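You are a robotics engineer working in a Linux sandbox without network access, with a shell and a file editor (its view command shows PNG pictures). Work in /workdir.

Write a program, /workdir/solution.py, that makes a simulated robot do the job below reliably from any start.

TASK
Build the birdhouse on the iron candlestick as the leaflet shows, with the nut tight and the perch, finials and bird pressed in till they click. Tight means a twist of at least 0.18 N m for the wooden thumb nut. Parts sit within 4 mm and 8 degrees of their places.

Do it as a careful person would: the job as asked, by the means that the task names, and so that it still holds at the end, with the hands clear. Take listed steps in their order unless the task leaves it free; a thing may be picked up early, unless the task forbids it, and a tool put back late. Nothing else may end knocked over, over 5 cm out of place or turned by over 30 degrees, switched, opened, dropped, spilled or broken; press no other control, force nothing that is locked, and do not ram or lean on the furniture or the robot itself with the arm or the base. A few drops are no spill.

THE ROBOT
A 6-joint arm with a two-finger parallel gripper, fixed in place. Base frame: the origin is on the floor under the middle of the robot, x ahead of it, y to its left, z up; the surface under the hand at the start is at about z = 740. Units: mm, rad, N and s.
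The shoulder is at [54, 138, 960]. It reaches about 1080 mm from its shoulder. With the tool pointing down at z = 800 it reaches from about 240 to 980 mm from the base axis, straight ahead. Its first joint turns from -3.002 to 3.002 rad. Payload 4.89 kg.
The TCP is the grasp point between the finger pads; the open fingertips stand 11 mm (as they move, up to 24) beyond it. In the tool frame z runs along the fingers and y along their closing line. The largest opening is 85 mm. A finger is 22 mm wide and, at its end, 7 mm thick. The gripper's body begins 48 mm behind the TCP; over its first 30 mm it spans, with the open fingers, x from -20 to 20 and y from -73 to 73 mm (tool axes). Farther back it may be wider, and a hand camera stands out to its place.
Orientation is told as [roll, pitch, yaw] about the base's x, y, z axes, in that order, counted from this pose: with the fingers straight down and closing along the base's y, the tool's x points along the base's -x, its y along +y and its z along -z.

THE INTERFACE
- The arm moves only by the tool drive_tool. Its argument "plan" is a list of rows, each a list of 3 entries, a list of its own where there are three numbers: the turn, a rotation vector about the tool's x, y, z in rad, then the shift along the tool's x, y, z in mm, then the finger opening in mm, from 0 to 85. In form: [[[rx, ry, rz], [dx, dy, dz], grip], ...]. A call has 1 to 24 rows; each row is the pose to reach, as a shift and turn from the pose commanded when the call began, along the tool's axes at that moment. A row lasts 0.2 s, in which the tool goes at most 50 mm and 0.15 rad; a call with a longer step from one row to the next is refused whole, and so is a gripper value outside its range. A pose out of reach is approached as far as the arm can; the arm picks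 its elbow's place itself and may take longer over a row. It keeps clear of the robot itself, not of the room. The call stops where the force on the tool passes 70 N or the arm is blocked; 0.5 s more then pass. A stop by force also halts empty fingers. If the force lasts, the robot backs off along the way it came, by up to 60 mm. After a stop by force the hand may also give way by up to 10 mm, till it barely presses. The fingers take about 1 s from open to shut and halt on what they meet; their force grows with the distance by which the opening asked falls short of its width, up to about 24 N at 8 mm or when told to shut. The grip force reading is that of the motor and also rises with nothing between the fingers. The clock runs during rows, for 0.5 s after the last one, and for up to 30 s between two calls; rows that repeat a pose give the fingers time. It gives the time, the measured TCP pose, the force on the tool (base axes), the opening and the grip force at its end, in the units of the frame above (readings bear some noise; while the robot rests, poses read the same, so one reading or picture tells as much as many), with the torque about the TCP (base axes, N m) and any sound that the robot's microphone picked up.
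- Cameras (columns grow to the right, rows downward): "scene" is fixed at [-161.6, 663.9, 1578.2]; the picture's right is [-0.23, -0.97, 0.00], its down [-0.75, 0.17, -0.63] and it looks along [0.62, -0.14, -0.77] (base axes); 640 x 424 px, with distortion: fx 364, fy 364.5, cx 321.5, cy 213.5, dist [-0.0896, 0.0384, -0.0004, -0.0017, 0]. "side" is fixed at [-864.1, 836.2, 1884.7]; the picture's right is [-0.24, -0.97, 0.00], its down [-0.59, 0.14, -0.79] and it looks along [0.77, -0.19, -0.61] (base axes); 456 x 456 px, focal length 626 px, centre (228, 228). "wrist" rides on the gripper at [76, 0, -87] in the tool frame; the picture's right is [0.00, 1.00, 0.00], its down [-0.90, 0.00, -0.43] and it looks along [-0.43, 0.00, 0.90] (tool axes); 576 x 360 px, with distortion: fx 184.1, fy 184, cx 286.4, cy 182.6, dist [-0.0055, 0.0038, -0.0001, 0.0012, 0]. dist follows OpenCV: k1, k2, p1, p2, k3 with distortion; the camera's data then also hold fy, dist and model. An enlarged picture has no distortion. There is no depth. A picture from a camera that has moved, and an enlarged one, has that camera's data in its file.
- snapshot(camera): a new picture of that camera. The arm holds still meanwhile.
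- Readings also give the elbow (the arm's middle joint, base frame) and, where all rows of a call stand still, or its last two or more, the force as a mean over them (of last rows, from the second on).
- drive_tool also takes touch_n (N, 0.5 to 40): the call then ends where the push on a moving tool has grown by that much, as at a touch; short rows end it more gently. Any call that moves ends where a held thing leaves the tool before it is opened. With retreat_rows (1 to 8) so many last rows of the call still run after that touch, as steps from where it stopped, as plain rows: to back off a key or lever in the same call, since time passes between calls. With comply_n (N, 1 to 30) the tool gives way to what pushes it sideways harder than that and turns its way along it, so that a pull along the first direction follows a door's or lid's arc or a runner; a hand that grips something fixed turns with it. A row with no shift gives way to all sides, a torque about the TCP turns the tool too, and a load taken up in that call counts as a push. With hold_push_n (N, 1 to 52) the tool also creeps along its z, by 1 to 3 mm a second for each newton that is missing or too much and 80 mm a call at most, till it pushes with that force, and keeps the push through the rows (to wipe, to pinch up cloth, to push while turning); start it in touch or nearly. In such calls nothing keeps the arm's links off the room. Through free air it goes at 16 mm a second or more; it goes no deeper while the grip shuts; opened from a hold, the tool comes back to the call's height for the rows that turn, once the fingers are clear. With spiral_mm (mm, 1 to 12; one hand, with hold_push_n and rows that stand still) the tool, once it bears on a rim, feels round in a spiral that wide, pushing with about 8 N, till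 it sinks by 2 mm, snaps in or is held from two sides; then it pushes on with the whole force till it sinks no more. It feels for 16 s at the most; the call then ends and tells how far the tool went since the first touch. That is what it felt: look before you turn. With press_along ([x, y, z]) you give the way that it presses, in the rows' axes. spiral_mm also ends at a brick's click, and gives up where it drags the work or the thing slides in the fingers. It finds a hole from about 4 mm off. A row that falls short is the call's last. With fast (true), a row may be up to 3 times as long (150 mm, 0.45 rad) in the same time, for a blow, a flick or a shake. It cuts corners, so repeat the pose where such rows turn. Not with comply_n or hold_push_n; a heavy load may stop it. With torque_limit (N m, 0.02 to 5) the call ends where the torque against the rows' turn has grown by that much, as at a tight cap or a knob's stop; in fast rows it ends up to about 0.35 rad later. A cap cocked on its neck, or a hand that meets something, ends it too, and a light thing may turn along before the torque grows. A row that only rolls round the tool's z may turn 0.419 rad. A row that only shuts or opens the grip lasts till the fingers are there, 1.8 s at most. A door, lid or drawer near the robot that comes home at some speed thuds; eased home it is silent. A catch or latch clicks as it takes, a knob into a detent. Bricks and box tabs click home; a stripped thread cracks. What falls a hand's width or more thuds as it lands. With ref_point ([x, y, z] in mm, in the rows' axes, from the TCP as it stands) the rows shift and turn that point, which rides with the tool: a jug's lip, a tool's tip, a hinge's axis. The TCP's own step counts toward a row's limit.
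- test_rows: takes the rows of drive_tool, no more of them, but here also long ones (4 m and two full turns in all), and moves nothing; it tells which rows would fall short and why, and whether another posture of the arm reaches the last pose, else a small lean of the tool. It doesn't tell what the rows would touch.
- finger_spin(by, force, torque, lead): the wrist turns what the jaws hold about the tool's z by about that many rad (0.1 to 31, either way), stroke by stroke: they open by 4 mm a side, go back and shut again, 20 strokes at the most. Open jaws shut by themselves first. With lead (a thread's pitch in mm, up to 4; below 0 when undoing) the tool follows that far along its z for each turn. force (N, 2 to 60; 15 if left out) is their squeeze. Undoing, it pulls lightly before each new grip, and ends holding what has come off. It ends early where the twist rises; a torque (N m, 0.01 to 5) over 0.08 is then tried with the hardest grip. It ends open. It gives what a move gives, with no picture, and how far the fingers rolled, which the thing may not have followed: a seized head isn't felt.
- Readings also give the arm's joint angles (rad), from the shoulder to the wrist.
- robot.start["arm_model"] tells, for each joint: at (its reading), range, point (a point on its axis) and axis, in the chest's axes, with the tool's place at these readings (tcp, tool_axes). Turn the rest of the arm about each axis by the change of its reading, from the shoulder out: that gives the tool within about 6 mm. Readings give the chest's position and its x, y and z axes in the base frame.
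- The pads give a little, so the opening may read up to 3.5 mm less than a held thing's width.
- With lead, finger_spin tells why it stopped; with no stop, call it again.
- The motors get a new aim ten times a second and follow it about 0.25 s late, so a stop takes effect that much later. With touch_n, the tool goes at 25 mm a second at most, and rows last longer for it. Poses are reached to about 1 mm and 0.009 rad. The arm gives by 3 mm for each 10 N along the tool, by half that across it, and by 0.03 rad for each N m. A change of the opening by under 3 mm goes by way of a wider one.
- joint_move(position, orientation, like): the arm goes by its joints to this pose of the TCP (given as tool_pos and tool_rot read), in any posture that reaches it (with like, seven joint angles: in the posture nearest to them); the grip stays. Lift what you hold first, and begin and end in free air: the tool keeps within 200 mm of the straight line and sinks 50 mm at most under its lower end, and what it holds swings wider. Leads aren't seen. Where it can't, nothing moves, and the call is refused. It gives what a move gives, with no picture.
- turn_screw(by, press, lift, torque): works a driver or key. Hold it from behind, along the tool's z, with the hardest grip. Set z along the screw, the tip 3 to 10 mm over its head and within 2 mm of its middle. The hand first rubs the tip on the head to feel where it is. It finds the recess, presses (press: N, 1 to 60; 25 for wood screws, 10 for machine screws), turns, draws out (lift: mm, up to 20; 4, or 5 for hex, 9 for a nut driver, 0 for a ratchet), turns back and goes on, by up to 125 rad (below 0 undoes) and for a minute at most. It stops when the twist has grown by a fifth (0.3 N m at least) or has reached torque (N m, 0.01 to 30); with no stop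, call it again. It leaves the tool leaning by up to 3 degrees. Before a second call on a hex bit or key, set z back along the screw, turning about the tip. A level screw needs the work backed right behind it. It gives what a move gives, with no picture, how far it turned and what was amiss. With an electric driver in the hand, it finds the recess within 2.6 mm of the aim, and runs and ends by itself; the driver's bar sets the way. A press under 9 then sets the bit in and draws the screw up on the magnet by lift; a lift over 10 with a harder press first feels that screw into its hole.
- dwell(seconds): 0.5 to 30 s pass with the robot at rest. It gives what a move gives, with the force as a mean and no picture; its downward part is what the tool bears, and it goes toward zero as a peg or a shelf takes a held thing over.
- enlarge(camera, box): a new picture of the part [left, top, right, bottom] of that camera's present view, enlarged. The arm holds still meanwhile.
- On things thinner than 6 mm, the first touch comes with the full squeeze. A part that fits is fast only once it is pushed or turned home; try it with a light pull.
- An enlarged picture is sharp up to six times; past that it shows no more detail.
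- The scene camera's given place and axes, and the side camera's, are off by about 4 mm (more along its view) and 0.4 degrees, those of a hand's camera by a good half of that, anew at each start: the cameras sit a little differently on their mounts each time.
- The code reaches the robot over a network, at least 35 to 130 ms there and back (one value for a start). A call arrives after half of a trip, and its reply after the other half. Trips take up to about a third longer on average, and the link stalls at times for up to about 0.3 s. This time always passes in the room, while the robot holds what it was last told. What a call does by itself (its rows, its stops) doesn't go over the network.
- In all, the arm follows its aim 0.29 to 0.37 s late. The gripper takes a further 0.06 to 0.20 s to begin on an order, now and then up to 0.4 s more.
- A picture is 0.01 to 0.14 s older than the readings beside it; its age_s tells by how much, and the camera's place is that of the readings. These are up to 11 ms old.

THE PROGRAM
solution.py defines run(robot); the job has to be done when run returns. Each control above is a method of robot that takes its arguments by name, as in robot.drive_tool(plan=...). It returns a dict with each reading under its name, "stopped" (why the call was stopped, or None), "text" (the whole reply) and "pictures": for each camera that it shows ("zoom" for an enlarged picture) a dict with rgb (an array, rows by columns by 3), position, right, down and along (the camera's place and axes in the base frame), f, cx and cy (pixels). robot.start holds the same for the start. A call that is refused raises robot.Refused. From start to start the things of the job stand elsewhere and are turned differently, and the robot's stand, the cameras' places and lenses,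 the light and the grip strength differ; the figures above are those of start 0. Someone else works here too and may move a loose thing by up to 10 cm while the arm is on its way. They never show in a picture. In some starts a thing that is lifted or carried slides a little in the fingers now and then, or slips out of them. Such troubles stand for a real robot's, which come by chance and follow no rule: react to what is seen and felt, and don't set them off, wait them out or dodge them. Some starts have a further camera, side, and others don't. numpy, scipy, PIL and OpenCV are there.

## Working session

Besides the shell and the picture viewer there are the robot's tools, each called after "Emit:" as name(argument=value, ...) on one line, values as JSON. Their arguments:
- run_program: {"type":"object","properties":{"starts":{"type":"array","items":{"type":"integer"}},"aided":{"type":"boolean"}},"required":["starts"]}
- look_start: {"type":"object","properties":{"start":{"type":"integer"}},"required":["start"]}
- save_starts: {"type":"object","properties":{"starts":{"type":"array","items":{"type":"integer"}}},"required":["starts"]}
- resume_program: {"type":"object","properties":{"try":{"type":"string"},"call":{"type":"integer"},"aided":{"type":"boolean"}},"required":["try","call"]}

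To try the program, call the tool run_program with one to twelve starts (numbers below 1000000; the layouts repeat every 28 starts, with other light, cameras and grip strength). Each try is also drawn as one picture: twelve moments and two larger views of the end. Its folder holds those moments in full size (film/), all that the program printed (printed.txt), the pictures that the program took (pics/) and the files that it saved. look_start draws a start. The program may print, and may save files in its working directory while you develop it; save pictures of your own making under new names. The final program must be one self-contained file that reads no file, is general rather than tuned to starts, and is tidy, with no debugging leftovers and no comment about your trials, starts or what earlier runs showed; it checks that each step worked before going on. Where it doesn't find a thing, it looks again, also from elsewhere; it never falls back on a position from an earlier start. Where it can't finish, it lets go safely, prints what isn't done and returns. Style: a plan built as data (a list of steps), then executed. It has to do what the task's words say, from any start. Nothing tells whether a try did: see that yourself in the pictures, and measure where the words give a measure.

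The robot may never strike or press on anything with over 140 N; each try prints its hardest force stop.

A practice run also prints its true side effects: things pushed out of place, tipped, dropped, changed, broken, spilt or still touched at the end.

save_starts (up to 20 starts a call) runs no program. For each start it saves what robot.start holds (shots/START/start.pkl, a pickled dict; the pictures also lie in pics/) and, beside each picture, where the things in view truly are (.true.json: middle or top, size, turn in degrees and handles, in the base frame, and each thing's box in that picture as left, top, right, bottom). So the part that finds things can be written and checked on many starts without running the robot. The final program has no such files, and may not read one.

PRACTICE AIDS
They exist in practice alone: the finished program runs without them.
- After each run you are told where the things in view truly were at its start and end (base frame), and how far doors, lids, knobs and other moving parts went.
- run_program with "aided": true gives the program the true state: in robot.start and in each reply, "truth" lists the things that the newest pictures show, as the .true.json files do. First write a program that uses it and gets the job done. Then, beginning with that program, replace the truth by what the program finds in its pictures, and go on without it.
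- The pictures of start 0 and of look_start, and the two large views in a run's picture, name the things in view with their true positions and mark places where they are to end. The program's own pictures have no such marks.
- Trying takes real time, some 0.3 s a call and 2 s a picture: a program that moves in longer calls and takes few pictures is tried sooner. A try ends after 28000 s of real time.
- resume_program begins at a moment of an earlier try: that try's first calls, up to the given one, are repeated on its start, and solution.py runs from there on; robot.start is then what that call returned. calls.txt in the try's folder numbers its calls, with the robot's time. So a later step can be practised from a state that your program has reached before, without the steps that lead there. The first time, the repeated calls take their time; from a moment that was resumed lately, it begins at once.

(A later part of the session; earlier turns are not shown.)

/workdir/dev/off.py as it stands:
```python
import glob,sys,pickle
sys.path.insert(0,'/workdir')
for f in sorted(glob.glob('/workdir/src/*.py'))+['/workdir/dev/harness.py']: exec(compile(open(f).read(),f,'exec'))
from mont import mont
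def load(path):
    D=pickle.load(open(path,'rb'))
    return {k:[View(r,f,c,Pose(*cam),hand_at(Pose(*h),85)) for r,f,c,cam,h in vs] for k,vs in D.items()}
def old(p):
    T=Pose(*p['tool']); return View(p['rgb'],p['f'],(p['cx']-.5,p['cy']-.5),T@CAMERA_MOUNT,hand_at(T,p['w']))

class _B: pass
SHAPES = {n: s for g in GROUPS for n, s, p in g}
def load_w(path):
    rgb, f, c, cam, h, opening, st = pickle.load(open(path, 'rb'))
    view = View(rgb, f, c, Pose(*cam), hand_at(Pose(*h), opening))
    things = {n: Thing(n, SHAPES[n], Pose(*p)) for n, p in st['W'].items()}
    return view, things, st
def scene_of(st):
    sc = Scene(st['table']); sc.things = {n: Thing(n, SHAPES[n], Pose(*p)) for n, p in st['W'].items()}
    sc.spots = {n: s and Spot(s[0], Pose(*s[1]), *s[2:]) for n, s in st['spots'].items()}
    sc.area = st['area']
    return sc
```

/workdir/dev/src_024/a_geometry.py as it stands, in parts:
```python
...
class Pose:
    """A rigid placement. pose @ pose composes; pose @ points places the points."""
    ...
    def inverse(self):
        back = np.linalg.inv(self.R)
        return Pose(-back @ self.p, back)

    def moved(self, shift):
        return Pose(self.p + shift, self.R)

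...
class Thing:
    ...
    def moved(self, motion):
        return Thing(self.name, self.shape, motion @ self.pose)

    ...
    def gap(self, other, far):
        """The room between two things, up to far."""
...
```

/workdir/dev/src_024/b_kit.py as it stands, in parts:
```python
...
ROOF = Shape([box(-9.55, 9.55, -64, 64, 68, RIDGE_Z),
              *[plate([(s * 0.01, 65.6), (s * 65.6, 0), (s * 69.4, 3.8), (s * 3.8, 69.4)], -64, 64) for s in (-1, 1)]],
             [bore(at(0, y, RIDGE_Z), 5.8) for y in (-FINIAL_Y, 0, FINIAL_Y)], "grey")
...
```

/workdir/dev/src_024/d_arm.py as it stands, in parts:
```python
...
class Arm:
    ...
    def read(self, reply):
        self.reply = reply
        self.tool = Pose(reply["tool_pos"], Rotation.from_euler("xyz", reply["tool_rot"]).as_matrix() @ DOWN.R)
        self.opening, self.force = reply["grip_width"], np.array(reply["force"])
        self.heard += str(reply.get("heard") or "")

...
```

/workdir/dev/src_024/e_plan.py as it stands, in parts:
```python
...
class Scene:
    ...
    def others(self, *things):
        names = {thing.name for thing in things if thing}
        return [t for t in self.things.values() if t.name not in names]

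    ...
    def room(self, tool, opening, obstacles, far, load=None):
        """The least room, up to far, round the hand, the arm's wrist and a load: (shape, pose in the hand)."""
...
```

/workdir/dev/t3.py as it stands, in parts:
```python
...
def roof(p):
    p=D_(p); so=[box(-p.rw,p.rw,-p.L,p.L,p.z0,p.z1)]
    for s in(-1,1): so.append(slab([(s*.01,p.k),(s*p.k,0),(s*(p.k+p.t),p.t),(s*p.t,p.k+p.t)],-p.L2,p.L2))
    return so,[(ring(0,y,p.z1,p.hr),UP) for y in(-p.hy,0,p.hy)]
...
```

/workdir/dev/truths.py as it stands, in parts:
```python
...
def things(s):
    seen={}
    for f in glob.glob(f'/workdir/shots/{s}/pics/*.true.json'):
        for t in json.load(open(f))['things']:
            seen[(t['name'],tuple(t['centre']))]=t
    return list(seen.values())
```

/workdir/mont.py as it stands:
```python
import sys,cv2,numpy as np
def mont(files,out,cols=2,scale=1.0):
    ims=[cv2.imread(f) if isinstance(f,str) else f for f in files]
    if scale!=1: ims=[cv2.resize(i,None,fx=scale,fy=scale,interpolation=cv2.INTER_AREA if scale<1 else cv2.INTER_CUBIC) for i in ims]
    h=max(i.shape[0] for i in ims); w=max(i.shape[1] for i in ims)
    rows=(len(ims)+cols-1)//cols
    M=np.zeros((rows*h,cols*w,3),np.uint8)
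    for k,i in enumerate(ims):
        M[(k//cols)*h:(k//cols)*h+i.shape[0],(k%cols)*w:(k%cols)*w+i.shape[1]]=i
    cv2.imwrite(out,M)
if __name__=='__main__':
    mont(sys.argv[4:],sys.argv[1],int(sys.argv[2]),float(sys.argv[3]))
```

```bash
cd /workdir && sed -n '1,62p' runs/024_start7/log.txt | cut -c1-190
```

```text
    #1 t2.8 drive 10  p[519.2, 213.0, 1252.6] F[-0.3, -0.2, 0.5] w85.3   
    #2 t5.5 drive 10  p[411.2, 376.0, 1252.2] F[0.1, -0.8, 0.2] w85.3   
  v0 search gable rack ok 0.70 0.70 | 422.0 940.4 -2.2 / 0.5 -0.1 -35.9
  v0 search wall rack ok 0.74 0.74 0.74 0.55 | 746.1 585.5 -2.7 / 0.2 -0.4 135.3
  v0 search leaflet ok 0.88 0.88 0.65 0.65 0.49 | 815.0 599.2 -1.4 / -0.2 0.2 -46.7
  v0 search floor ok 0.66 0.66 | 381.0 733.0 -0.8 / -0.0 0.0 -136.6
  v0 search candlestick ok 0.56 0.56 0.56 0.56 0.56 | 434.4 553.0 -3.8 / 0.1 -0.1 -70.3
  v0 search roof ok 0.76 0.77 0.76 0.76 | 627.6 497.6 -3.2 / 0.1 0.2 52.0
  v0 search picket rack ok 0.73 0.74 0.74 0.74 0.73 | 721.3 372.4 -2.2 / -0.1 0.2 -36.0
  v0 search tray ok 0.64 0.65 | 247.5 859.2 0.1 / -0.0 -0.1 -31.4
  v0 search nut ok 0.81 0.83 0.83 0.82 0.81 | 167.4 746.3 -0.4 / -0.0 0.0 36.4
    #11 t40.8 drive 13  p[317.6, 677.5, 1254.2] F[-0.5, -0.7, -0.3] w85.3   
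    #12 t44.4 drive 14  p[378.5, 841.1, 907.5] F[-1.0, -0.5, -0.1] w85.3   
    #15 t49.2 drive 14  p[335.7, 677.0, 909.6] F[-0.3, -1.0, 0.8] w85.3   
    #16 t50.2 drive 1  p[335.6, 677.0, 907.5] F[-0.4, -0.5, -0.4] w85.3   
    #19 t54.0 drive 9  p[474.7, 712.5, 906.5] F[0.1, -0.7, 0.3] w85.3   
    #20 t54.9 drive 1  p[474.6, 712.5, 900.6] F[1.2, -0.2, -0.3] w85.3   
    #23 t57.2 drive 1  p[474.6, 712.4, 909.6] F[0.1, 0.7, 0.4] w85.3   
    #24 t61.9 drive 20  p[423.3, 821.1, 909.5] F[0.0, 0.9, 0.8] w85.3   
  mount 0.9 1.1 -4.2 / 0.0 -0.2 0.0 table 740.3 fixed 0.2 0.8 3.6 / 0.3 0.1 0.1
STEP 0 call 27
PICK floor -> candlestick cost 1.9 off 0 lean 0 w71 play 0 real 215
    #28 t72.9 drive 15  p[381.8, 732.8, 908.9] F[-0.2, 0.1, 0.5] w76.9   
    #29 t74.5 drive 4  p[379.9, 731.5, 823.0] F[0.2, 0.5, 0.2] w76.9   
  v1 locate floor ok 0.76 0.76 | -0.5 -0.2 0.2 / -0.0 -0.0 -0.0
    #32 t77.3 drive 4  p[380.4, 733.7, 778.4] F[0.0, -0.3, -0.8] w76.9   
    #33 t79.0 drive 4 {'touch_n': 6} p[381.2, 733.0, 760.1] F[0.6, 0.0, 0.4] w76.9   
  v2 pick floor ok 0.78 | 0.5 0.3 -0.1 / -0.0 0.1 0.0
    #36 t81.2 drive 1  p[380.2, 732.3, 759.8] F[0.2, -0.6, 0.8] w76.9   
    #37 t83.2 drive 1  p[380.6, 732.2, 760.7] F[0.4, 0.7, 0.5] w71.2   
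    #38 t85.4 drive 3  p[381.1, 732.7, 773.8] F[-0.9, 0.6, -0.4] w0.0 stopped in row 3: the held thing left the tool; the commande  
  !! pick Trouble the floor slipped out
RECOVER floor 381.5 733.0 765.2 / -0.0 -0.0 -136.9
    #39 t88.7 drive 12  p[380.0, 731.4, 1074.2] F[0.2, -0.7, -0.3] w85.2   
    #40 t90.2 drive 4  p[360.8, 735.3, 1072.4] F[0.6, 0.6, -0.8] w85.2   
    #43 t94.2 drive 10  p[397.1, 690.5, 1072.9] F[-1.0, 0.0, -0.3] w85.2   
    #44 t95.2 drive 1  p[397.2, 690.9, 1066.0] F[-0.6, 0.4, -0.3] w85.2   
    #47 t101.0 drive 19  p[303.7, 728.1, 1066.7] F[-1.1, 0.4, -0.1] w85.2   
  v5 seek floor ok 0.45 0.84 0.67 0.49 0.46 | 0.9 -45.4 -25.7 / 179.7 0.1 -0.0
    #50 t113.5 drive 9  p[364.9, 749.4, 1067.0] F[0.5, 0.3, -0.5] w85.2   
    #51 t115.0 drive 4  p[365.2, 749.4, 990.7] F[0.0, 0.2, -0.3] w85.2   
    #54 t119.0 drive 10  p[386.1, 710.0, 991.4] F[-0.2, 0.3, -0.1] w85.2   
    #55 t120.0 drive 1  p[386.1, 709.9, 987.3] F[0.7, 0.4, -0.5] w85.2   
    #58 t125.6 drive 18  p[321.7, 736.1, 986.9] F[0.3, -0.6, 0.7] w85.2   
    #59 t126.6 drive 1  p[321.8, 736.1, 986.7] F[-0.1, 0.1, -0.1] w85.2   
    #62 t131.0 drive 12  p[596.5, 684.0, 987.5] F[0.3, 0.1, -0.3] w85.2   
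    #63 t132.6 drive 4  p[595.1, 683.7, 894.8] F[-0.8, -0.3, 0.4] w85.2   
  v9 seek floor ok 0.86 0.68 0.61 | 0.1 -0.4 -0.6 / 0.3 0.1 0.0
  v13 settle floor FAIL  | 0.0 0.0 0.0 / 0.0 -0.0 0.0
  v17 pin_down tray ok 0.59 0.59 | 0.2 -0.4 0.1 / -0.1 0.0 0.2
RECOVERED found floor at [365. 749. 739.] up [ 0.  0. -1.] in None
PICK floor -> None cost 6.7 off 45 lean 0 w71 play 0 real 315
    #66 t149.8 drive 11  p[315.1, 733.4, 895.7] F[-1.5, 0.7, 0.6] w77.8   
    #67 t151.3 drive 4  p[313.4, 730.9, 805.3] F[1.0, -0.2, -0.1] w77.8   
  v18 locate floor FAIL 0.11 0.09 | 0.0 0.0 0.0 / 0.0 -0.0 0.0
  v19 search floor ok 0.64 0.91 0.91 0.86 0.86 | -51.9 -27.0 0.0 / -0.0 -0.0 -1.3
  !! pick Trouble the floor has been moved
PICK floor -> None cost 4.1 off 0 lean 0 w71 play 0 real 332
    #70 t156.5 drive 1  p[314.8, 731.7, 824.6] F[-0.4, -0.5, -0.1] w77.8   
    #71 t159.9 drive 13  p[405.5, 780.6, 824.0] F[-0.7, -0.3, -0.8] w77.8   
  v20 locate floor ok 0.88 0.88 | -0.2 -0.2 -0.2 / 0.0 0.0 0.1
    #74 t162.7 drive 4  p[407.3, 779.8, 776.7] F[0.0, 0.0, 0.7] w77.8   
```

```bash
cd /workdir && awk '/#35[0-9] /{f=1} f' runs/024_start0/log.txt | grep -v "^  !! travel Trouble there is no" | sed -n '1,75p;140,300p' | cut -c1-175 | grep -v "drive 2[0-9] \|drive 1[0-9] " | head -150
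```

```text
    #350 t713.0 drive 4 {'touch_n': 6} p[728.1, 342.7, 799.2] F[0.3, 0.5, 0.5] w21.9   
  v65 pick picket 5 ok 0.97 | -0.2 -0.0 0.0 / 0.1 0.1 0.1
    #353 t715.1 drive 1  p[728.2, 342.6, 799.3] F[0.2, 0.5, -0.5] w21.9   
    #354 t716.0 drive 1  p[728.2, 342.6, 799.3] F[-0.6, -0.3, -0.8] w21.9   
    #355 t717.0 drive 1  p[728.4, 343.8, 799.4] F[0.2, 0.4, -0.7] w21.9   
    #356 t718.4 drive 1  p[728.4, 343.8, 800.2] F[-0.3, 0.9, 0.8] w6.1   
    #357 t720.1 drive 5  p[728.5, 344.0, 822.5] F[0.1, 1.1, 0.5] w6.1   
    #358 t721.3 drive 2  p[727.4, 343.1, 863.4] F[0.5, 0.5, -0.1] w6.1   
    #359 t723.4 drive 7  p[729.3, 345.5, 863.7] F[1.0, 0.0, 0.6] w6.1   
  v67 examine picket 5 ok 0.86 | 0.2 -0.5 1.7 / -0.5 0.4 0.6
  snug 0.90 of 0.75
    #363 t726.8 drive 6  p[729.9, 344.7, 998.8] F[-0.2, -0.5, -0.7] w6.1   
  !! travel Trouble the picket 5 slipped out
RECOVER picket 5 563.5 388.9 948.8 / -2.2 1.2 128.9
    #365 t731.0 drive 3  p[569.2, 383.2, 1071.9] F[0.2, 0.7, -0.1] w85.2   
    #367 t737.7 drive 2  p[552.0, 380.6, 1072.7] F[0.0, -0.5, 0.2] w85.2   
    #371 t742.5 drive 1  p[560.5, 323.0, 1065.4] F[0.0, -0.2, -0.6] w85.2   
    #374 t744.6 drive 1  p[560.6, 323.0, 1065.5] F[0.6, 0.5, 0.9] w85.2   
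  v70 seek picket 5 FAIL  | 0.0 0.0 0.0 / 0.0 -0.0 -0.0
    #379 t763.6 drive 5  p[744.9, 182.7, 961.4] F[-0.3, -0.6, 0.2] w85.2   
    #382 t766.0 drive 2  p[745.2, 182.1, 992.7] F[0.2, 0.2, -0.5] w85.2   
    #384 t770.7 drive 2  p[407.7, 617.0, 962.7] F[0.5, -0.4, 0.0] w85.2   
    #387 t773.3 drive 4  p[405.9, 617.6, 1049.8] F[-0.2, -0.1, 0.1] w85.2   
    #388 t775.7 drive 8  p[654.0, 459.8, 1051.7] F[-0.8, -0.5, -0.2] w85.2   
  v76 seek picket 5 ok 0.75 0.77 0.75 0.75 0.73 | -44.1 -49.3 -210.1 / -2.1 0.9 164.0
    #391 t792.8 drive 8  p[651.2, 393.7, 1052.3] F[-0.2, -0.7, 0.4] w85.2   
    #392 t794.6 drive 5  p[650.0, 392.0, 938.2] F[-0.2, -0.4, 1.3] w85.2   
    #395 t796.7 drive 1  p[650.8, 392.2, 937.5] F[0.1, 0.2, -0.1] w85.2   
    #396 t799.2 drive 9  p[633.3, 373.4, 937.0] F[-0.1, -0.2, 0.5] w85.2   
    #399 t801.4 drive 1  p[633.4, 373.3, 937.1] F[-0.4, 0.6, -0.6] w85.2   
    #404 t811.1 drive 3  p[767.7, 254.7, 865.4] F[-0.4, 0.2, 0.2] w85.2   
  v80 seek picket 5 ok 0.91 0.91 0.88 0.86 0.80 | -0.1 -0.4 -0.1 / -0.5 0.2 0.3
  v84 settle picket 5 ok 0.87 0.87 | -0.1 -0.2 0.2 / -0.3 0.2 -0.3
RECOVERED found picket 5 at [633. 380. 766.] up [ 0. -0.  1.] in None
PICK picket 5 -> floor cost 1.8 off 25 lean -0 w6 play 0 real 1258
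    #408 t828.0 drive 1  p[646.9, 346.3, 852.4] F[0.6, -0.1, 0.2] w21.4   
  v85 locate picket 5 ok 0.99 0.99 | -0.1 0.0 -0.0 / 0.0 -0.0 1.1
    #411 t830.8 drive 4  p[639.3, 365.6, 808.8] F[0.5, 0.1, 0.1] w21.4   
    #412 t832.3 drive 4 {'touch_n': 6} p[636.7, 371.7, 793.6] F[-0.3, -0.1, -0.5] w21.4   
  v86 pick picket 5 ok 0.97 | 0.2 0.1 -0.0 / -0.0 -0.3 -0.0
    #415 t835.0 drive 1  p[636.7, 371.7, 793.5] F[1.2, 0.0, 0.7] w6.1   
    #416 t836.4 drive 3  p[636.3, 371.7, 805.9] F[0.1, -0.6, -1.2] w6.1   
    #417 t837.5 drive 2  p[636.4, 371.4, 845.7] F[-0.3, 0.2, -0.1] w6.1   
    #418 t839.1 drive 4  p[637.2, 371.7, 845.9] F[0.2, 0.2, 0.1] w6.1   
  v88 examine picket 5 ok 0.86 | 0.0 0.3 1.1 / 0.2 -0.2 0.2
  snug 0.69 of 0.90
    #422 t842.8 drive 7  p[636.8, 372.4, 999.7] F[0.4, -0.7, -0.4] w6.1   
    #423 t845.5 drive 9  p[452.4, 385.0, 997.7] F[0.8, 0.9, -0.8] w6.1   
    #424 t846.8 drive 3  p[451.4, 384.8, 938.1] F[1.0, -0.1, 0.6] w6.1   
  v89 locate candlestick ok 0.56 0.56 | 0.1 -0.2 -0.1 / -0.0 0.1 0.1
    #427 t849.9 drive 1  p[451.3, 384.0, 938.4] F[0.1, 0.1, -0.4] w6.1   
    #428 t851.0 drive 2  p[451.7, 384.3, 893.6] F[0.7, 0.7, -1.1] w6.1   
  snug 0.96 of 0.69
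  v90 refine candlestick ok 0.54 | 0.1 0.4 -0.2 / 0.0 0.0 -0.0
  lined up for floor
    #433 t855.0 drive 2  p[451.6, 384.9, 886.0] F[0.0, 0.7, -0.1] w6.1   
  left 0.2 -0.1 0.9 / -0.3 -0.1 0.1
    #435 t859.9 drive 1  p[451.8, 383.7, 871.6] F[0.7, 0.7, 0.7] w12.9   
    #436 t861.6 drive 5  p[474.5, 372.1, 926.4] F[0.0, 0.0, 0.0] w12.9   
  v91 check picket 5 ok 1.00 | 0.1 -0.3 -0.1 / 0.2 -0.3 0.0
  check True 0.4 0.4
STEP 10 call 438
PICK picket 2 -> floor cost 1.9 off 15 lean 0 w6 play 0 real 1328
    #439 t866.0 drive 8  p[773.0, 302.1, 926.3] F[0.1, -0.4, 1.2] w21.8   
    #440 t867.3 drive 3  p[773.2, 301.4, 865.4] F[0.6, 0.5, 0.2] w21.8   
    #516 t1007.9 drive 5  p[698.3, 561.6, 824.3] F[-0.4, 0.2, -0.7] w12.9   
  v116 locate picket 4 FAIL 0.19 0.17 | 0.0 0.0 0.0 / 0.0 -0.0 0.0
  v117 search picket 4 ok 0.44 0.44 0.43 0.42 0.38 | -6.4 1.5 45.6 / 3.3 -1.1 2.0
  !! pick Trouble the picket 4 has been moved
PICK picket 1 -> floor cost 1.1 off 0 lean -0 w6 play 0 real 1545
    #519 t1014.9 drive 2  p[699.0, 560.7, 864.3] F[0.0, 0.0, -0.4] w22.0   
  v118 locate picket rack ok 0.65 0.65 | 0.4 -0.3 0.1 / -0.0 0.0 0.1
    #524 t1024.4 drive 4  p[790.9, 353.6, 817.7] F[-0.9, 0.5, 0.4] w22.0   
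    #525 t1025.9 drive 4 {'touch_n': 6} p[790.6, 353.8, 799.0] F[0.4, -0.5, -0.4] w22.0   
  v119 pick picket 1 ok 0.38 | -0.1 -0.0 -0.0 / 0.5 -0.0 -0.1
    #528 t1028.0 drive 1  p[792.1, 354.7, 798.0] F[-1.1, 0.0, -0.3] w22.0   
    #529 t1029.0 drive 1  p[792.0, 354.5, 799.1] F[0.7, -0.1, 0.2] w22.0   
    #530 t1030.3 drive 1  p[792.0, 354.5, 799.2] F[1.2, -0.4, -0.3] w6.2   
    #531 t1032.1 drive 5  p[792.6, 354.5, 822.9] F[0.5, -0.1, -0.3] w6.2   
    #532 t1033.3 drive 2  p[792.1, 355.2, 862.4] F[0.4, -0.5, -0.4] w6.2   
    #533 t1035.4 drive 7  p[744.2, 332.0, 861.4] F[0.5, 0.2, -0.5] w6.2   
  v121 examine picket 1 ok 0.17 0.90 0.90 0.90 0.89 | 1.2 0.2 3.7 / 0.2 -13.8 -0.0
  snug 0.79 of 0.89
    #537 t1041.2 drive 3  p[742.6, 329.8, 932.6] F[1.1, 0.2, -0.8] w6.2   
    #540 t1050.8 drive 3  p[471.2, 373.2, 933.8] F[0.0, -0.1, 0.2] w6.2   
  v122 locate candlestick ok 0.65 0.65 | -0.3 0.2 0.2 / -0.0 0.2 -0.0
    #543 t1053.8 drive 1  p[472.2, 373.0, 933.7] F[0.1, 0.5, 0.2] w6.2   
    #544 t1054.9 drive 2  p[472.4, 373.2, 889.6] F[0.8, -0.3, 1.3] w6.2   
  snug 0.74 of 0.79
  v123 refine candlestick ok 0.74 | -0.2 -0.1 0.4 / 0.0 0.1 0.1
  lined up for floor
    #549 t1058.7 drive 2  p[472.4, 373.1, 881.1] F[-0.2, 0.5, -0.7] w6.2   
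  left 0.4 0.4 1.4 / 0.2 -0.1 -0.1
    #551 t1064.2 drive 1  p[472.3, 373.4, 867.7] F[-0.1, -0.6, -0.2] w12.8   
    #552 t1066.0 drive 5  p[486.3, 367.1, 925.1] F[0.2, -0.2, -0.1] w12.8   
  v124 check picket 1 ok 0.95 | 0.3 0.3 -0.3 / 0.2 0.5 0.1
  check True 0.6 0.6
STEP 12 call 554
DRAG picket 4 [-120.    0.    0.] off 0
    #556 t1074.2 drive 4  p[710.2, 589.1, 925.1] F[-0.7, -0.3, 0.7] w0.1   
    #557 t1075.8 drive 4  p[709.9, 589.4, 844.2] F[0.6, -0.2, -0.8] w0.1   
  v125 locate picket 4 FAIL 0.23 0.21 | 0.0 0.0 0.0 / -0.0 0.0 0.0
  v126 search picket 4 ok 0.39 0.44 0.42 0.42 0.40 | -1.7 -0.3 -5.9 / -0.0 -0.0 1.2
    #560 t1080.5 drive 7  p[707.0, 592.8, 776.7] F[-3.5, -1.6, 3.9] w0.1   
    #561 t1081.7 drive 6 {'touch_n': 3} p[706.8, 592.6, 774.2] F[-0.3, -0.5, -0.6] w0.1 stopped in row 3: the force on the tool changed by as much a  
    #563 t1089.4 drive 7 {'hold_push_n': 4, 'press_along': [0.020502467727596483, -0.006927697440389004, 0.9997658004879211]} p[588.1, 592.1, 764.2] F[3.6, -0.2, 4.5] w0.1   
    #564 t1091.8 drive 8  p[585.9, 591.6, 839.6] F[0.7, -0.9, 0.2] w0.1   
  !! choose_move Trouble the hand cannot get at the picket 4
RECOVER picket 4 584.7 597.6 738.1 / 90.3 -66.4 112.0
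    #566 t1096.3 drive 5  p[591.3, 565.8, 1071.4] F[0.1, 1.8, 0.3] w85.1   
    #570 t1101.2 drive 1  p[608.8, 510.5, 1066.1] F[-0.2, 0.2, 0.6] w85.1   
  v129 seek picket 4 ok 0.54 0.60 0.59 0.56 0.53 | -50.7 -92.5 186.2 / 167.2 9.6 58.5
    #577 t1120.7 drive 7  p[783.4, 542.6, 914.9] F[0.9, -0.3, -0.3] w85.1   
    #580 t1122.8 drive 1  p[783.4, 542.7, 915.8] F[0.3, 0.4, 0.1] w85.1   
    #581 t1125.3 drive 9  p[764.7, 522.3, 917.3] F[0.9, -0.5, 0.1] w85.1   
    #585 t1131.6 drive 1  p[757.9, 531.3, 916.6] F[0.1, -0.2, -0.7] w85.1   
    #588 t1133.7 drive 1  p[757.9, 531.5, 918.8] F[0.5, -0.4, -1.1] w85.1   
  v133 seek picket 4 ok 0.45 0.47 | 24.1 -2.1 -3.8 / -5.6 -39.3 15.4
  v137 settle picket 4 FAIL  | 0.0 0.0 0.0 / -0.0 0.0 0.0
  v141 pin_down leaflet FAIL 0.00 0.00 | 0.0 0.0 0.0 / 0.0 0.0 -0.0
RECOVERED found picket 4 at [771. 519. 744.] up [ 0.98  0.18 -0.02] in None
DRAG picket 4 [ -3. -20.   0.] off 45
    #593 t1157.5 drive 6  p[792.5, 444.3, 919.2] F[0.5, -0.1, 0.2] w0.2   
    #594 t1159.1 drive 4  p[792.7, 445.0, 829.1] F[-0.9, -0.4, -0.6] w0.2   
  v142 locate picket 4 FAIL 0.44 0.39 | 0.0 0.0 0.0 / -0.0 0.0 0.0
  v143 search picket 4 ok 0.51 0.53 0.50 0.50 0.50 | 3.0 -0.1 -29.0 / 0.7 0.1 2.3
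  !! drag Trouble the picket 4 has been moved
DRAG picket 4 [-150.   55.    0.] off 30
    #597 t1163.5 drive 1  p[792.5, 443.9, 843.5] F[-0.5, 0.1, 0.5] w0.2   
    #598 t1165.0 drive 3  p[794.1, 456.7, 843.8] F[0.4, -0.2, -0.5] w0.2   
  v144 locate picket 4 FAIL 0.41 0.38 | 0.0 0.0 0.0 / 0.0 0.0 -0.0
  v145 search picket 4 ok 0.50 0.48 0.48 0.44 0.41 | -10.0 -1.6 0.0 / -0.0 -0.0 6.7
    #601 t1169.8 drive 8  p[792.1, 491.0, 777.5] F[-1.6, -2.3, 5.2] w0.2   
    #602 t1170.9 drive 6 {'touch_n': 3} p[791.2, 491.1, 775.6] F[0.5, 0.5, 0.0] w0.2 stopped in row 3: the force on the tool changed by as much a  
    #605 t1182.5 drive 7  p[652.2, 517.1, 834.0] F[0.0, 0.2, 0.0] w0.2   
  !! choose_move Trouble the hand cannot get at the picket 4
RECOVER picket 4 651.2 526.7 737.9 / -42.7 -83.8 -43.8
    #608 t1190.7 drive 3  p[626.0, 538.1, 1072.1] F[-1.1, -0.5, -0.6] w85.2   
    #612 t1195.5 drive 1  p[641.1, 480.8, 1065.3] F[0.6, -0.1, 0.3] w85.2   
    #615 t1197.6 drive 1  p[639.9, 481.0, 1065.3] F[0.0, -0.8, 0.0] w85.2   
  v148 seek picket 4 ok 0.41 0.68 0.67 0.58 0.49 | 71.5 -1.6 -178.5 / -1.8 -97.7 -15.1
    #619 t1212.6 drive 9  p[777.2, 390.0, 1067.0] F[-0.1, 0.2, 0.0] w85.2   
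    #620 t1214.3 drive 5  p[775.2, 390.7, 957.8] F[-0.2, 0.1, 0.6] w85.2   
    #623 t1216.4 drive 1  p[775.1, 390.4, 958.7] F[-0.3, 0.6, -0.4] w85.2   
    #624 t1219.0 drive 9  p[755.2, 371.5, 957.7] F[0.3, 0.3, -0.4] w85.2   
    #627 t1221.1 drive 1  p[755.2, 371.4, 957.5] F[0.2, 0.9, -0.7] w85.2   
    #632 t1231.0 drive 3  p[878.8, 243.3, 886.7] F[1.0, -0.4, 0.3] w85.2   
  v152 seek picket 4 ok 0.84 0.83 0.82 0.45 0.43 | 18.4 -1.1 45.8 / 3.8 -80.6 -10.2
  v156 settle picket 4 ok 0.85 | -0.0 -0.1 0.1 / -0.4 1.4 -1.4
  v160 pin_down picket rack ok 0.71 0.71 | 0.5 0.6 0.5 / -0.1 -0.0 0.1
```

```bash
cd /workdir && grep -n "#48[3-9] \|#49[0-9] .*stop\|seek\|settle" runs/024_start0/log.txt | sed -n 4,12p | cut -c1-170; cd runs/024_start0; ls v1[01][0-9]* v15[0-2]* | tr '\n' ' '; cd ../..; python3 mont.py pics/m.png 3 0.5 runs/024_start0/v10[2-4]*.jpg runs/024_start0/v10[5-7]*.jpg runs/024_start0/v15[01]*.jpg runs/024_start7/v006*.jpg; sed -n '/^STEP 13/,$p' runs/024_start0/log.txt | grep -v "no clear way" | cut -c1-150 | head -30
```

```text
366:  v84 settle picket 5 ok 0.87 0.87 | -0.1 -0.2 0.2 / -0.3 0.2 -0.3
440:    #484 t939.7 drive 1  p[755.9, 386.2, 798.8] F[0.1, 0.0, -0.1] w6.2   
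441:    #485 t941.5 drive 5  p[755.7, 386.1, 821.2] F[-0.1, 0.4, 0.5] w6.2   
442:    #486 t942.7 drive 2  p[755.1, 386.5, 861.4] F[-0.8, 0.2, 0.2] w0.2   
445:    #487 t945.3 drive 9  p[755.6, 387.1, 1071.9] F[-0.4, 0.8, -0.2] w85.2   
446:    #488 t948.5 drive 12  p[743.2, 379.2, 1074.0] F[-0.2, -0.5, -0.1] w85.2   
450:  v103 seek picket 4 ok 0.54 0.62 0.60 0.59 0.59 | 123.9 -102.9 -51.4 / -2.2 124.5 -34.7
459:  v107 seek picket 4 ok 0.46 0.46 | -45.8 -0.2 90.4 / -9.9 146.8 -3.1
460:  v111 settle picket 4 FAIL  | 0.0 0.0 0.0 / 0.0 -0.0 0.0
v100_pick_picket_4.jpg v101_seek_picket_4.jpg v102_seek_picket_4.jpg v103_seek_picket_4.jpg v104_seek_picket_4.jpg v105_seek_picket_4.jpg v106_seek_picket_4.jpg v107_seek_picket_4.jpg v108_settle_picket_4_FAIL.jpg v109_settle_picket_4_FAIL.jpg v110_settle_picket_4_FAIL.jpg v111_settle_picket_4_FAIL.jpg v112_pin_down_leaflet_FAIL.jpg v113_pin_down_leaflet_FAIL.jpg v114_pin_down_leaflet_FAIL.jpg v115_pin_down_leaflet_FAIL.jpg v116_locate_picket_4_FAIL.jpg v117_search_picket_4.jpg v118_locate_picket_rack.jpg v119_pick_picket_1.jpg v150_seek_picket_4.jpg v151_seek_picket_4.jpg v152_seek_picket_4.jpg STEP 13 call 688
PICK roof -> floor cost 0.9 off 0 lean -0 w19 play 0 real 1937
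    #689 t1339.9 drive 5  p[284.2, 476.5, 992.6] F[-0.7, 0.1, 0.7] w34.8   
    #690 t1345.4 drive 23  p[410.2, 376.1, 967.5] F[0.4, 0.4, 0.9] w34.8   
    #691 t1349.9 drive 19  p[502.4, 308.2, 992.9] F[-1.1, -0.2, -0.2] w34.8   
    #692 t1351.5 drive 4  p[500.2, 306.9, 902.8] F[-0.1, -0.5, -1.6] w34.8   
  v171 locate roof ok 0.72 0.72 | -0.1 0.3 -0.1 / 0.0 0.0 -0.0
    #695 t1354.2 drive 4  p[500.6, 308.5, 856.7] F[0.1, -0.2, -0.1] w34.8   
    #696 t1355.8 drive 4 {'touch_n': 6} p[500.9, 308.5, 837.8] F[0.2, -0.5, -0.3] w34.8   
  v172 pick roof ok 0.77 | 0.3 -0.5 0.1 / -0.1 -0.0 -0.0
    #699 t1358.3 drive 1  p[500.9, 308.5, 837.8] F[-1.0, 0.4, -0.4] w19.1   
    #700 t1359.6 drive 3  p[501.3, 307.5, 850.3] F[-0.4, 0.6, -1.8] w19.1   
```

View /workdir/pics/m.png

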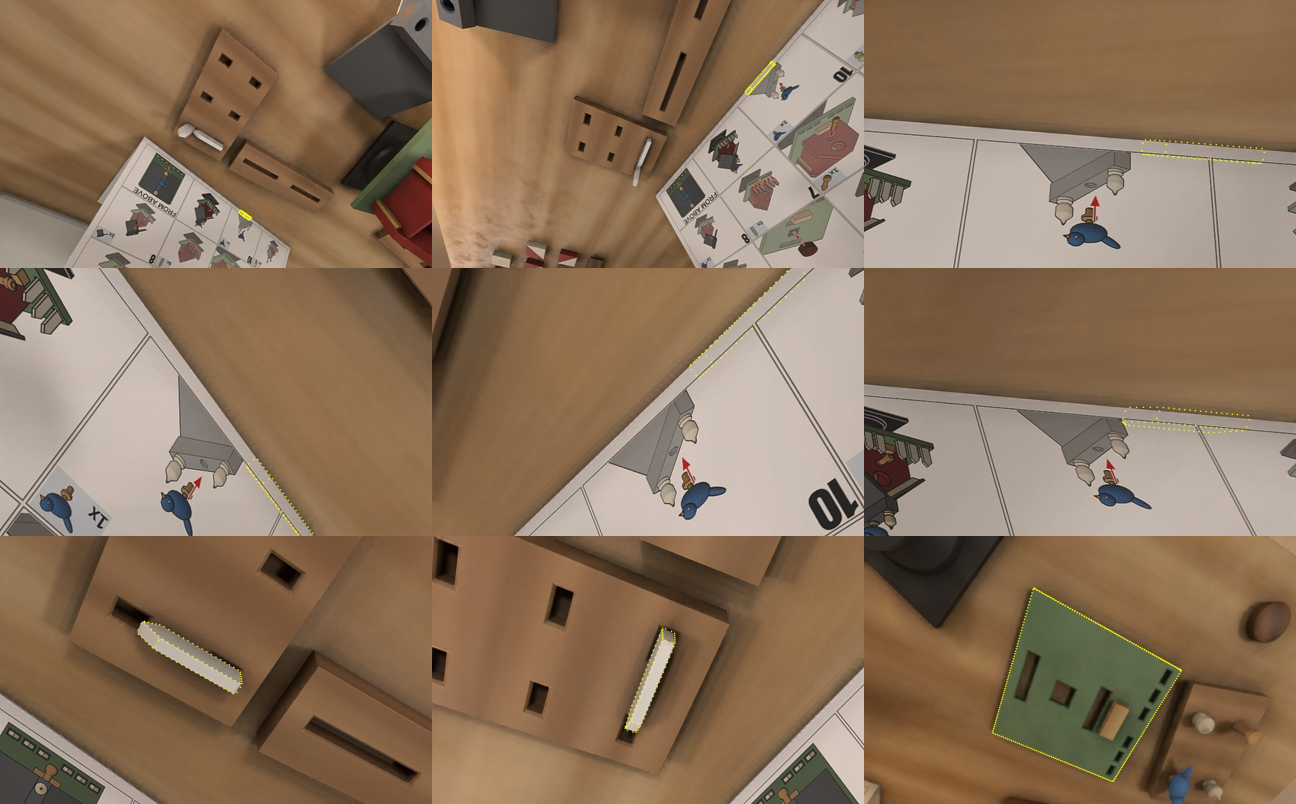

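```bash
cd /workdir && grep -h -B1 "check False" runs/024_start*/log.txt | cut -c1-120; for s in 8 9 10; do grep -B9 "check False" runs/024_start$s/log.txt | grep "left\|touch" | cut -c1-150; done; python3 mont.py pics/m.png 3 0.5 runs/024_start*/v*check*FAIL.jpg $(ls runs/024_start9/v*_locate_bird*.jpg runs/024_start9/v*seek_bird*.jpg | sort | sed -n '4p;8p;9p;12p'); sed -n '/bird slipped/,$p' runs/024_start9/log.txt | grep -A9 "^DRAG" | cut -c1-190 | head -34; cat > dev/q23.py <<'EOF'
exec(open('dev/off.py').read())
v,_,st=load_w(sorted(glob.glob('runs/024_start0/w*.pkl'))[-1]); S=scene_of(st); roof=S.things['roof']
tool=Pose(*st['aim']).moved(Z*12); load=(ROOF,Pose(*st['aim']).inverse()@roof.pose)
r=roof.moved(Pose(Z*12))
print([(t.name,round(r.gap(t,40),1)) for t in S.others(roof) if r.gap(t,40)<40])
print([(t.name,round(S.room(tool,19,[t],40),1)) for t in S.others(roof) if S.room(tool,19,[t],40)<40])
EOF
python3 dev/q23.py
```

```text
  v43 check wall 2 FAIL 0.49 | 0.0 0.0 0.0 / -0.0 0.0 0.0
  check False 0.0 0.0
--
  v41 check wall 1 FAIL 0.21 | 0.0 0.0 0.0 / -0.0 -0.0 0.0
  check False 0.0 0.0
--
  v44 check wall 2 FAIL 0.49 | 0.0 0.0 0.0 / 0.0 -0.0 0.0
  check False 0.0 0.0
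--
  v74 check picket 6 FAIL 0.49 | 0.0 0.0 0.0 / 0.0 -0.0 -0.0
  check False 0.0 0.0
--
  v115 check picket 3 FAIL 0.27 | 0.0 0.0 0.0 / -0.0 -0.0 0.0
  check False 0.0 0.0
    #235 t515.8 drive 21 {'touch_n': 5} p[841.4, 477.0, 836.2] F[-0.5, -0.4, -0.9] w6.1 stopped in row 10: the force on the tool changed by as much   
    #236 t519.1 drive 15 {'touch_n': 5} p[841.4, 476.7, 825.3] F[-0.4, 0.7, 0.5] w6.1 stopped in row 14: the force on the tool changed by as much   
    #237 t520.7 drive 6 {'touch_n': 5} p[841.4, 476.8, 825.3] F[-0.4, 0.8, 0.2] w6.1 stopped in row 5: the force on the tool changed by as much a  
  left -1.2 0.1 2.1 / -0.3 0.2 -0.2
    #235 t530.6 drive 24 {'touch_n': 5} p[489.6, 723.7, 949.1] F[-3.4, -0.1, 0.6] w6.1   
    #236 t536.2 drive 24 {'touch_n': 5} p[489.7, 723.4, 906.6] F[-2.9, -0.2, 0.8] w6.1 stopped in row 24: the force on the tool changed by as much   
  left 0.8 0.6 0.1 / 0.4 -0.3 0.4
    #338 t697.1 drive 17 {'touch_n': 5} p[547.3, 619.7, 870.8] F[0.1, 1.0, 0.1] w6.1 stopped in row 15: the force on the tool changed by as much   
  left -0.7 -1.0 0.6 / -0.5 0.2 0.1
    #443 t884.5 drive 18 {'touch_n': 5} p[498.1, 603.3, 860.2] F[0.3, -0.5, 0.2] w14.2 stopped in row 10: the force on the tool changed by as much   
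    #444 t887.0 drive 10 {'touch_n': 5} p[497.8, 603.0, 853.3] F[0.0, 0.9, -0.1] w14.2 stopped in row 10: the force on the tool changed by as much   
  left 0.1 0.4 0.1 / -0.2 -0.2 -0.2
    #230 t517.7 drive 24 {'touch_n': 5} p[595.8, 656.7, 949.8] F[0.1, 0.2, -1.1] w6.1   
    #231 t523.2 drive 24 {'touch_n': 5} p[595.0, 656.4, 906.7] F[0.2, 0.5, 0.7] w6.1 stopped in row 24: the force on the tool changed by as much   
  left -0.0 -0.3 0.3 / -0.1 0.1 -0.1
DRAG bird [ 31. -26.   0.] off 58
    #788 t1431.5 drive 13  p[320.4, 975.2, 861.3] F[0.5, -0.1, 0.8] w0.0   
    #789 t1432.6 drive 2  p[320.4, 975.1, 826.8] F[-0.3, 1.0, -1.4] w0.0   
  v207 locate bird ok 0.67 0.68 | -0.1 0.0 0.3 / 0.0 -0.0 0.0
    #792 t1436.0 drive 7  p[347.8, 1021.2, 788.1] F[0.0, 0.0, 0.1] w0.0   
    #793 t1437.6 drive 6 {'touch_n': 3} p[347.8, 1021.4, 784.7] F[0.7, 0.9, 0.2] w0.0 stopped in row 5: the force on the tool changed by as much a  
    #794 t1440.3 drive 10 {'hold_push_n': 4, 'press_along': [0.8481137022440335, 0.00020300264350116317, 0.5298142191899393]} p[378.4, 995.4, 774.4] F[-0.3, -0.5, 0.2] w0.0   
    #795 t1442.7 drive 8  p[351.4, 948.1, 824.6] F[0.5, -0.3, 0.1] w0.0   
  !! choose_move Trouble the hand cannot get at the bird
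RECOVER bird 391.1 1027.5 747.0 / -0.3 -105.0 128.6
--
DRAG bird [ 30. -52.   0.] off 45
    #822 t1508.6 drive 10  p[321.3, 976.8, 861.9] F[-0.3, -0.2, -0.2] w0.1   
    #823 t1509.7 drive 2  p[322.1, 976.6, 836.8] F[0.0, 0.3, -0.2] w0.1   
  v223 locate bird ok 0.59 0.59 | 0.3 -0.2 1.3 / -0.0 0.8 0.2
    #826 t1513.1 drive 7  p[344.1, 1014.9, 788.8] F[0.4, -0.2, -0.4] w0.1   
    #827 t1514.7 drive 6 {'touch_n': 3} p[344.0, 1015.8, 784.4] F[0.9, -0.1, 0.1] w0.1 stopped in row 5: the force on the tool changed by as much a  
    #828 t1518.6 drive 16 {'hold_push_n': 4, 'press_along': [0.7070218108401406, 4.479687134302131e-05, 0.7071917399047934]} p[372.5, 964.9, 764.6] F[-1.4, 2.6, 3.9] w0.1   
    #829 t1521.2 drive 9  p[349.0, 923.9, 833.4] F[0.3, -0.1, 0.1] w0.1   
  !! choose_move Trouble the hand cannot get at the bird
RECOVER bird 384.0 1000.1 755.1 / -2.5 -135.3 111.3
--
DRAG bird [ 30. -52.   0.] off 45
    #858 t1589.6 drive 10  p[323.2, 977.6, 862.0] F[-0.4, 0.3, 0.4] w0.0   
    #859 t1590.8 drive 2  p[322.6, 976.4, 837.2] F[-0.3, 0.3, -0.1] w0.0   
  v239 locate bird ok 0.59 0.59 | -0.1 -0.1 0.9 / -0.0 0.2 0.0
    #862 t1594.1 drive 7  p[346.7, 1016.4, 789.5] F[0.4, 0.4, -0.4] w0.0   
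    #863 t1595.7 drive 6 {'touch_n': 3} p[345.4, 1016.6, 785.3] F[-0.1, -0.4, 0.6] w0.0 stopped in row 5: the force on the tool changed by as much a  
    #864 t1599.5 drive 15 {'hold_push_n': 4, 'press_along': [0.707078585535003, 2.330488887188829e-05, 0.7071349753298175]} p[374.0, 965.4, 764.4] F[-1.9, 1.5, 4.4] w0.0   
    #865 t1602.0 drive 9  p[352.6, 925.6, 834.4] F[0.5, -0.6, -0.6] w0.0   
  !! choose_move Trouble the hand cannot get at the bird
RECOVER bird 383.2 1001.1 755.1 / 2.9 -137.4 113.2
--
DRAG bird [ 30. -52.   0.] off 45
[('front gable', np.float64(38.9)), ('floor', np.float64(4.7)), ('candlestick', np.float64(17.7)), ('picket 1', np.float64(10.2)), ('picket 5', np.float64(21.0)), ('picket 6', np.float64(39.1))]
[('front gable', np.float64(39.4)), ('floor', np.float64(38.8))]
```

View /workdir/pics/m.png

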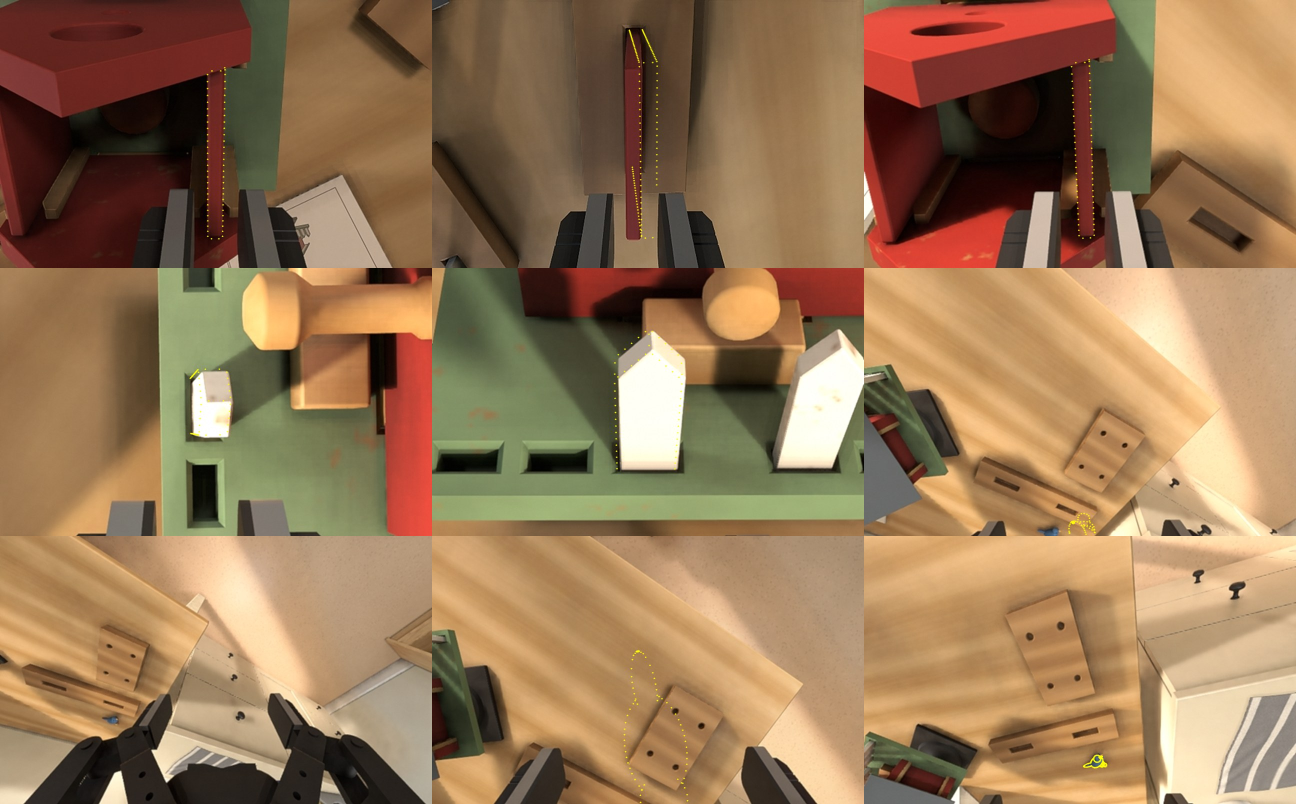

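```bash
cd /workdir && for s in 0 3 9; do grep -B5 "slipped out" runs/024_start$s/log.txt | grep "drive\|slipped" | cut -c1-135; done; grep -h "^PICK" runs/024_start9/log.txt | awk '{print $2,$3,$(NF)}' | tr '\n' ';'; python3 mont.py pics/m.png 2 0.42 runs/024_start0/survey.jpg runs/024_start9/survey.jpg
```

```text
    #359 t723.4 drive 7  p[729.3, 345.5, 863.7] F[1.0, 0.0, 0.6] w6.1   
    #363 t726.8 drive 6  p[729.9, 344.7, 998.8] F[-0.2, -0.5, -0.7] w6.1   
    #364 t729.6 drive 16  p[568.0, 383.3, 1000.9] F[-0.1, 0.1, 0.3] w0.0 stopped in row 12: the held thing left the tool; the command t
  !! travel Trouble the picket 5 slipped out
    #481 t936.9 drive 4 {'touch_n': 6} p[755.8, 386.4, 798.5] F[0.4, 0.7, -0.8] w22.1   
    #484 t939.7 drive 1  p[755.9, 386.2, 798.8] F[0.1, 0.0, -0.1] w6.2   
    #485 t941.5 drive 5  p[755.7, 386.1, 821.2] F[-0.1, 0.4, 0.5] w6.2   
    #486 t942.7 drive 2  p[755.1, 386.5, 861.4] F[-0.8, 0.2, 0.2] w0.2   
  !! travel Trouble the picket 4 slipped out
    #373 t744.0 drive 4 {'touch_n': 6} p[623.5, 292.1, 799.5] F[0.1, 0.1, 0.1] w21.9   
    #376 t746.6 drive 1  p[623.5, 292.1, 799.6] F[0.1, -0.2, 0.2] w6.1   
    #377 t748.3 drive 5  p[623.3, 292.2, 822.2] F[0.7, -0.2, 0.6] w6.1   
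    #378 t749.4 drive 2  p[623.7, 291.1, 863.1] F[0.8, -0.9, -0.4] w0.2   
  !! travel Trouble the picket 5 slipped out
    #382 t780.7 drive 7  p[726.9, 266.4, 864.7] F[-0.9, 0.2, -0.8] w6.1   
    #386 t784.0 drive 5  p[727.3, 265.8, 982.6] F[-0.1, 0.0, 0.2] w6.1   
    #387 t786.8 drive 24  p[705.7, 322.0, 972.7] F[-0.7, 1.2, 0.0] w0.0 stopped in row 11: the held thing left the tool; the command th
  !! travel Trouble the picket 3 slipped out
    #731 t1306.7 drive 2  p[238.7, 856.8, 861.1] F[-0.2, -0.4, 0.4] w22.6   
    #732 t1308.9 drive 7  p[212.8, 743.3, 861.4] F[-0.1, -0.4, 0.1] w22.6   
    #736 t1313.1 drive 9  p[214.5, 744.0, 1079.8] F[0.0, -0.4, 0.6] w0.0   
  !! travel Trouble the bird slipped out
floor -> 205;nut -> 272;back gable 563;front gable 640;wall 1 705;wall 2 782;perch -> 948;picket 6 1044;picket 3 1174;picket 3 1274;picket 5 1439;picket 2 1520;picket 4 1608;picket 1 1667;roof -> 1724;finial 1 1782;finial 2 1844;bird -> 1917;
```

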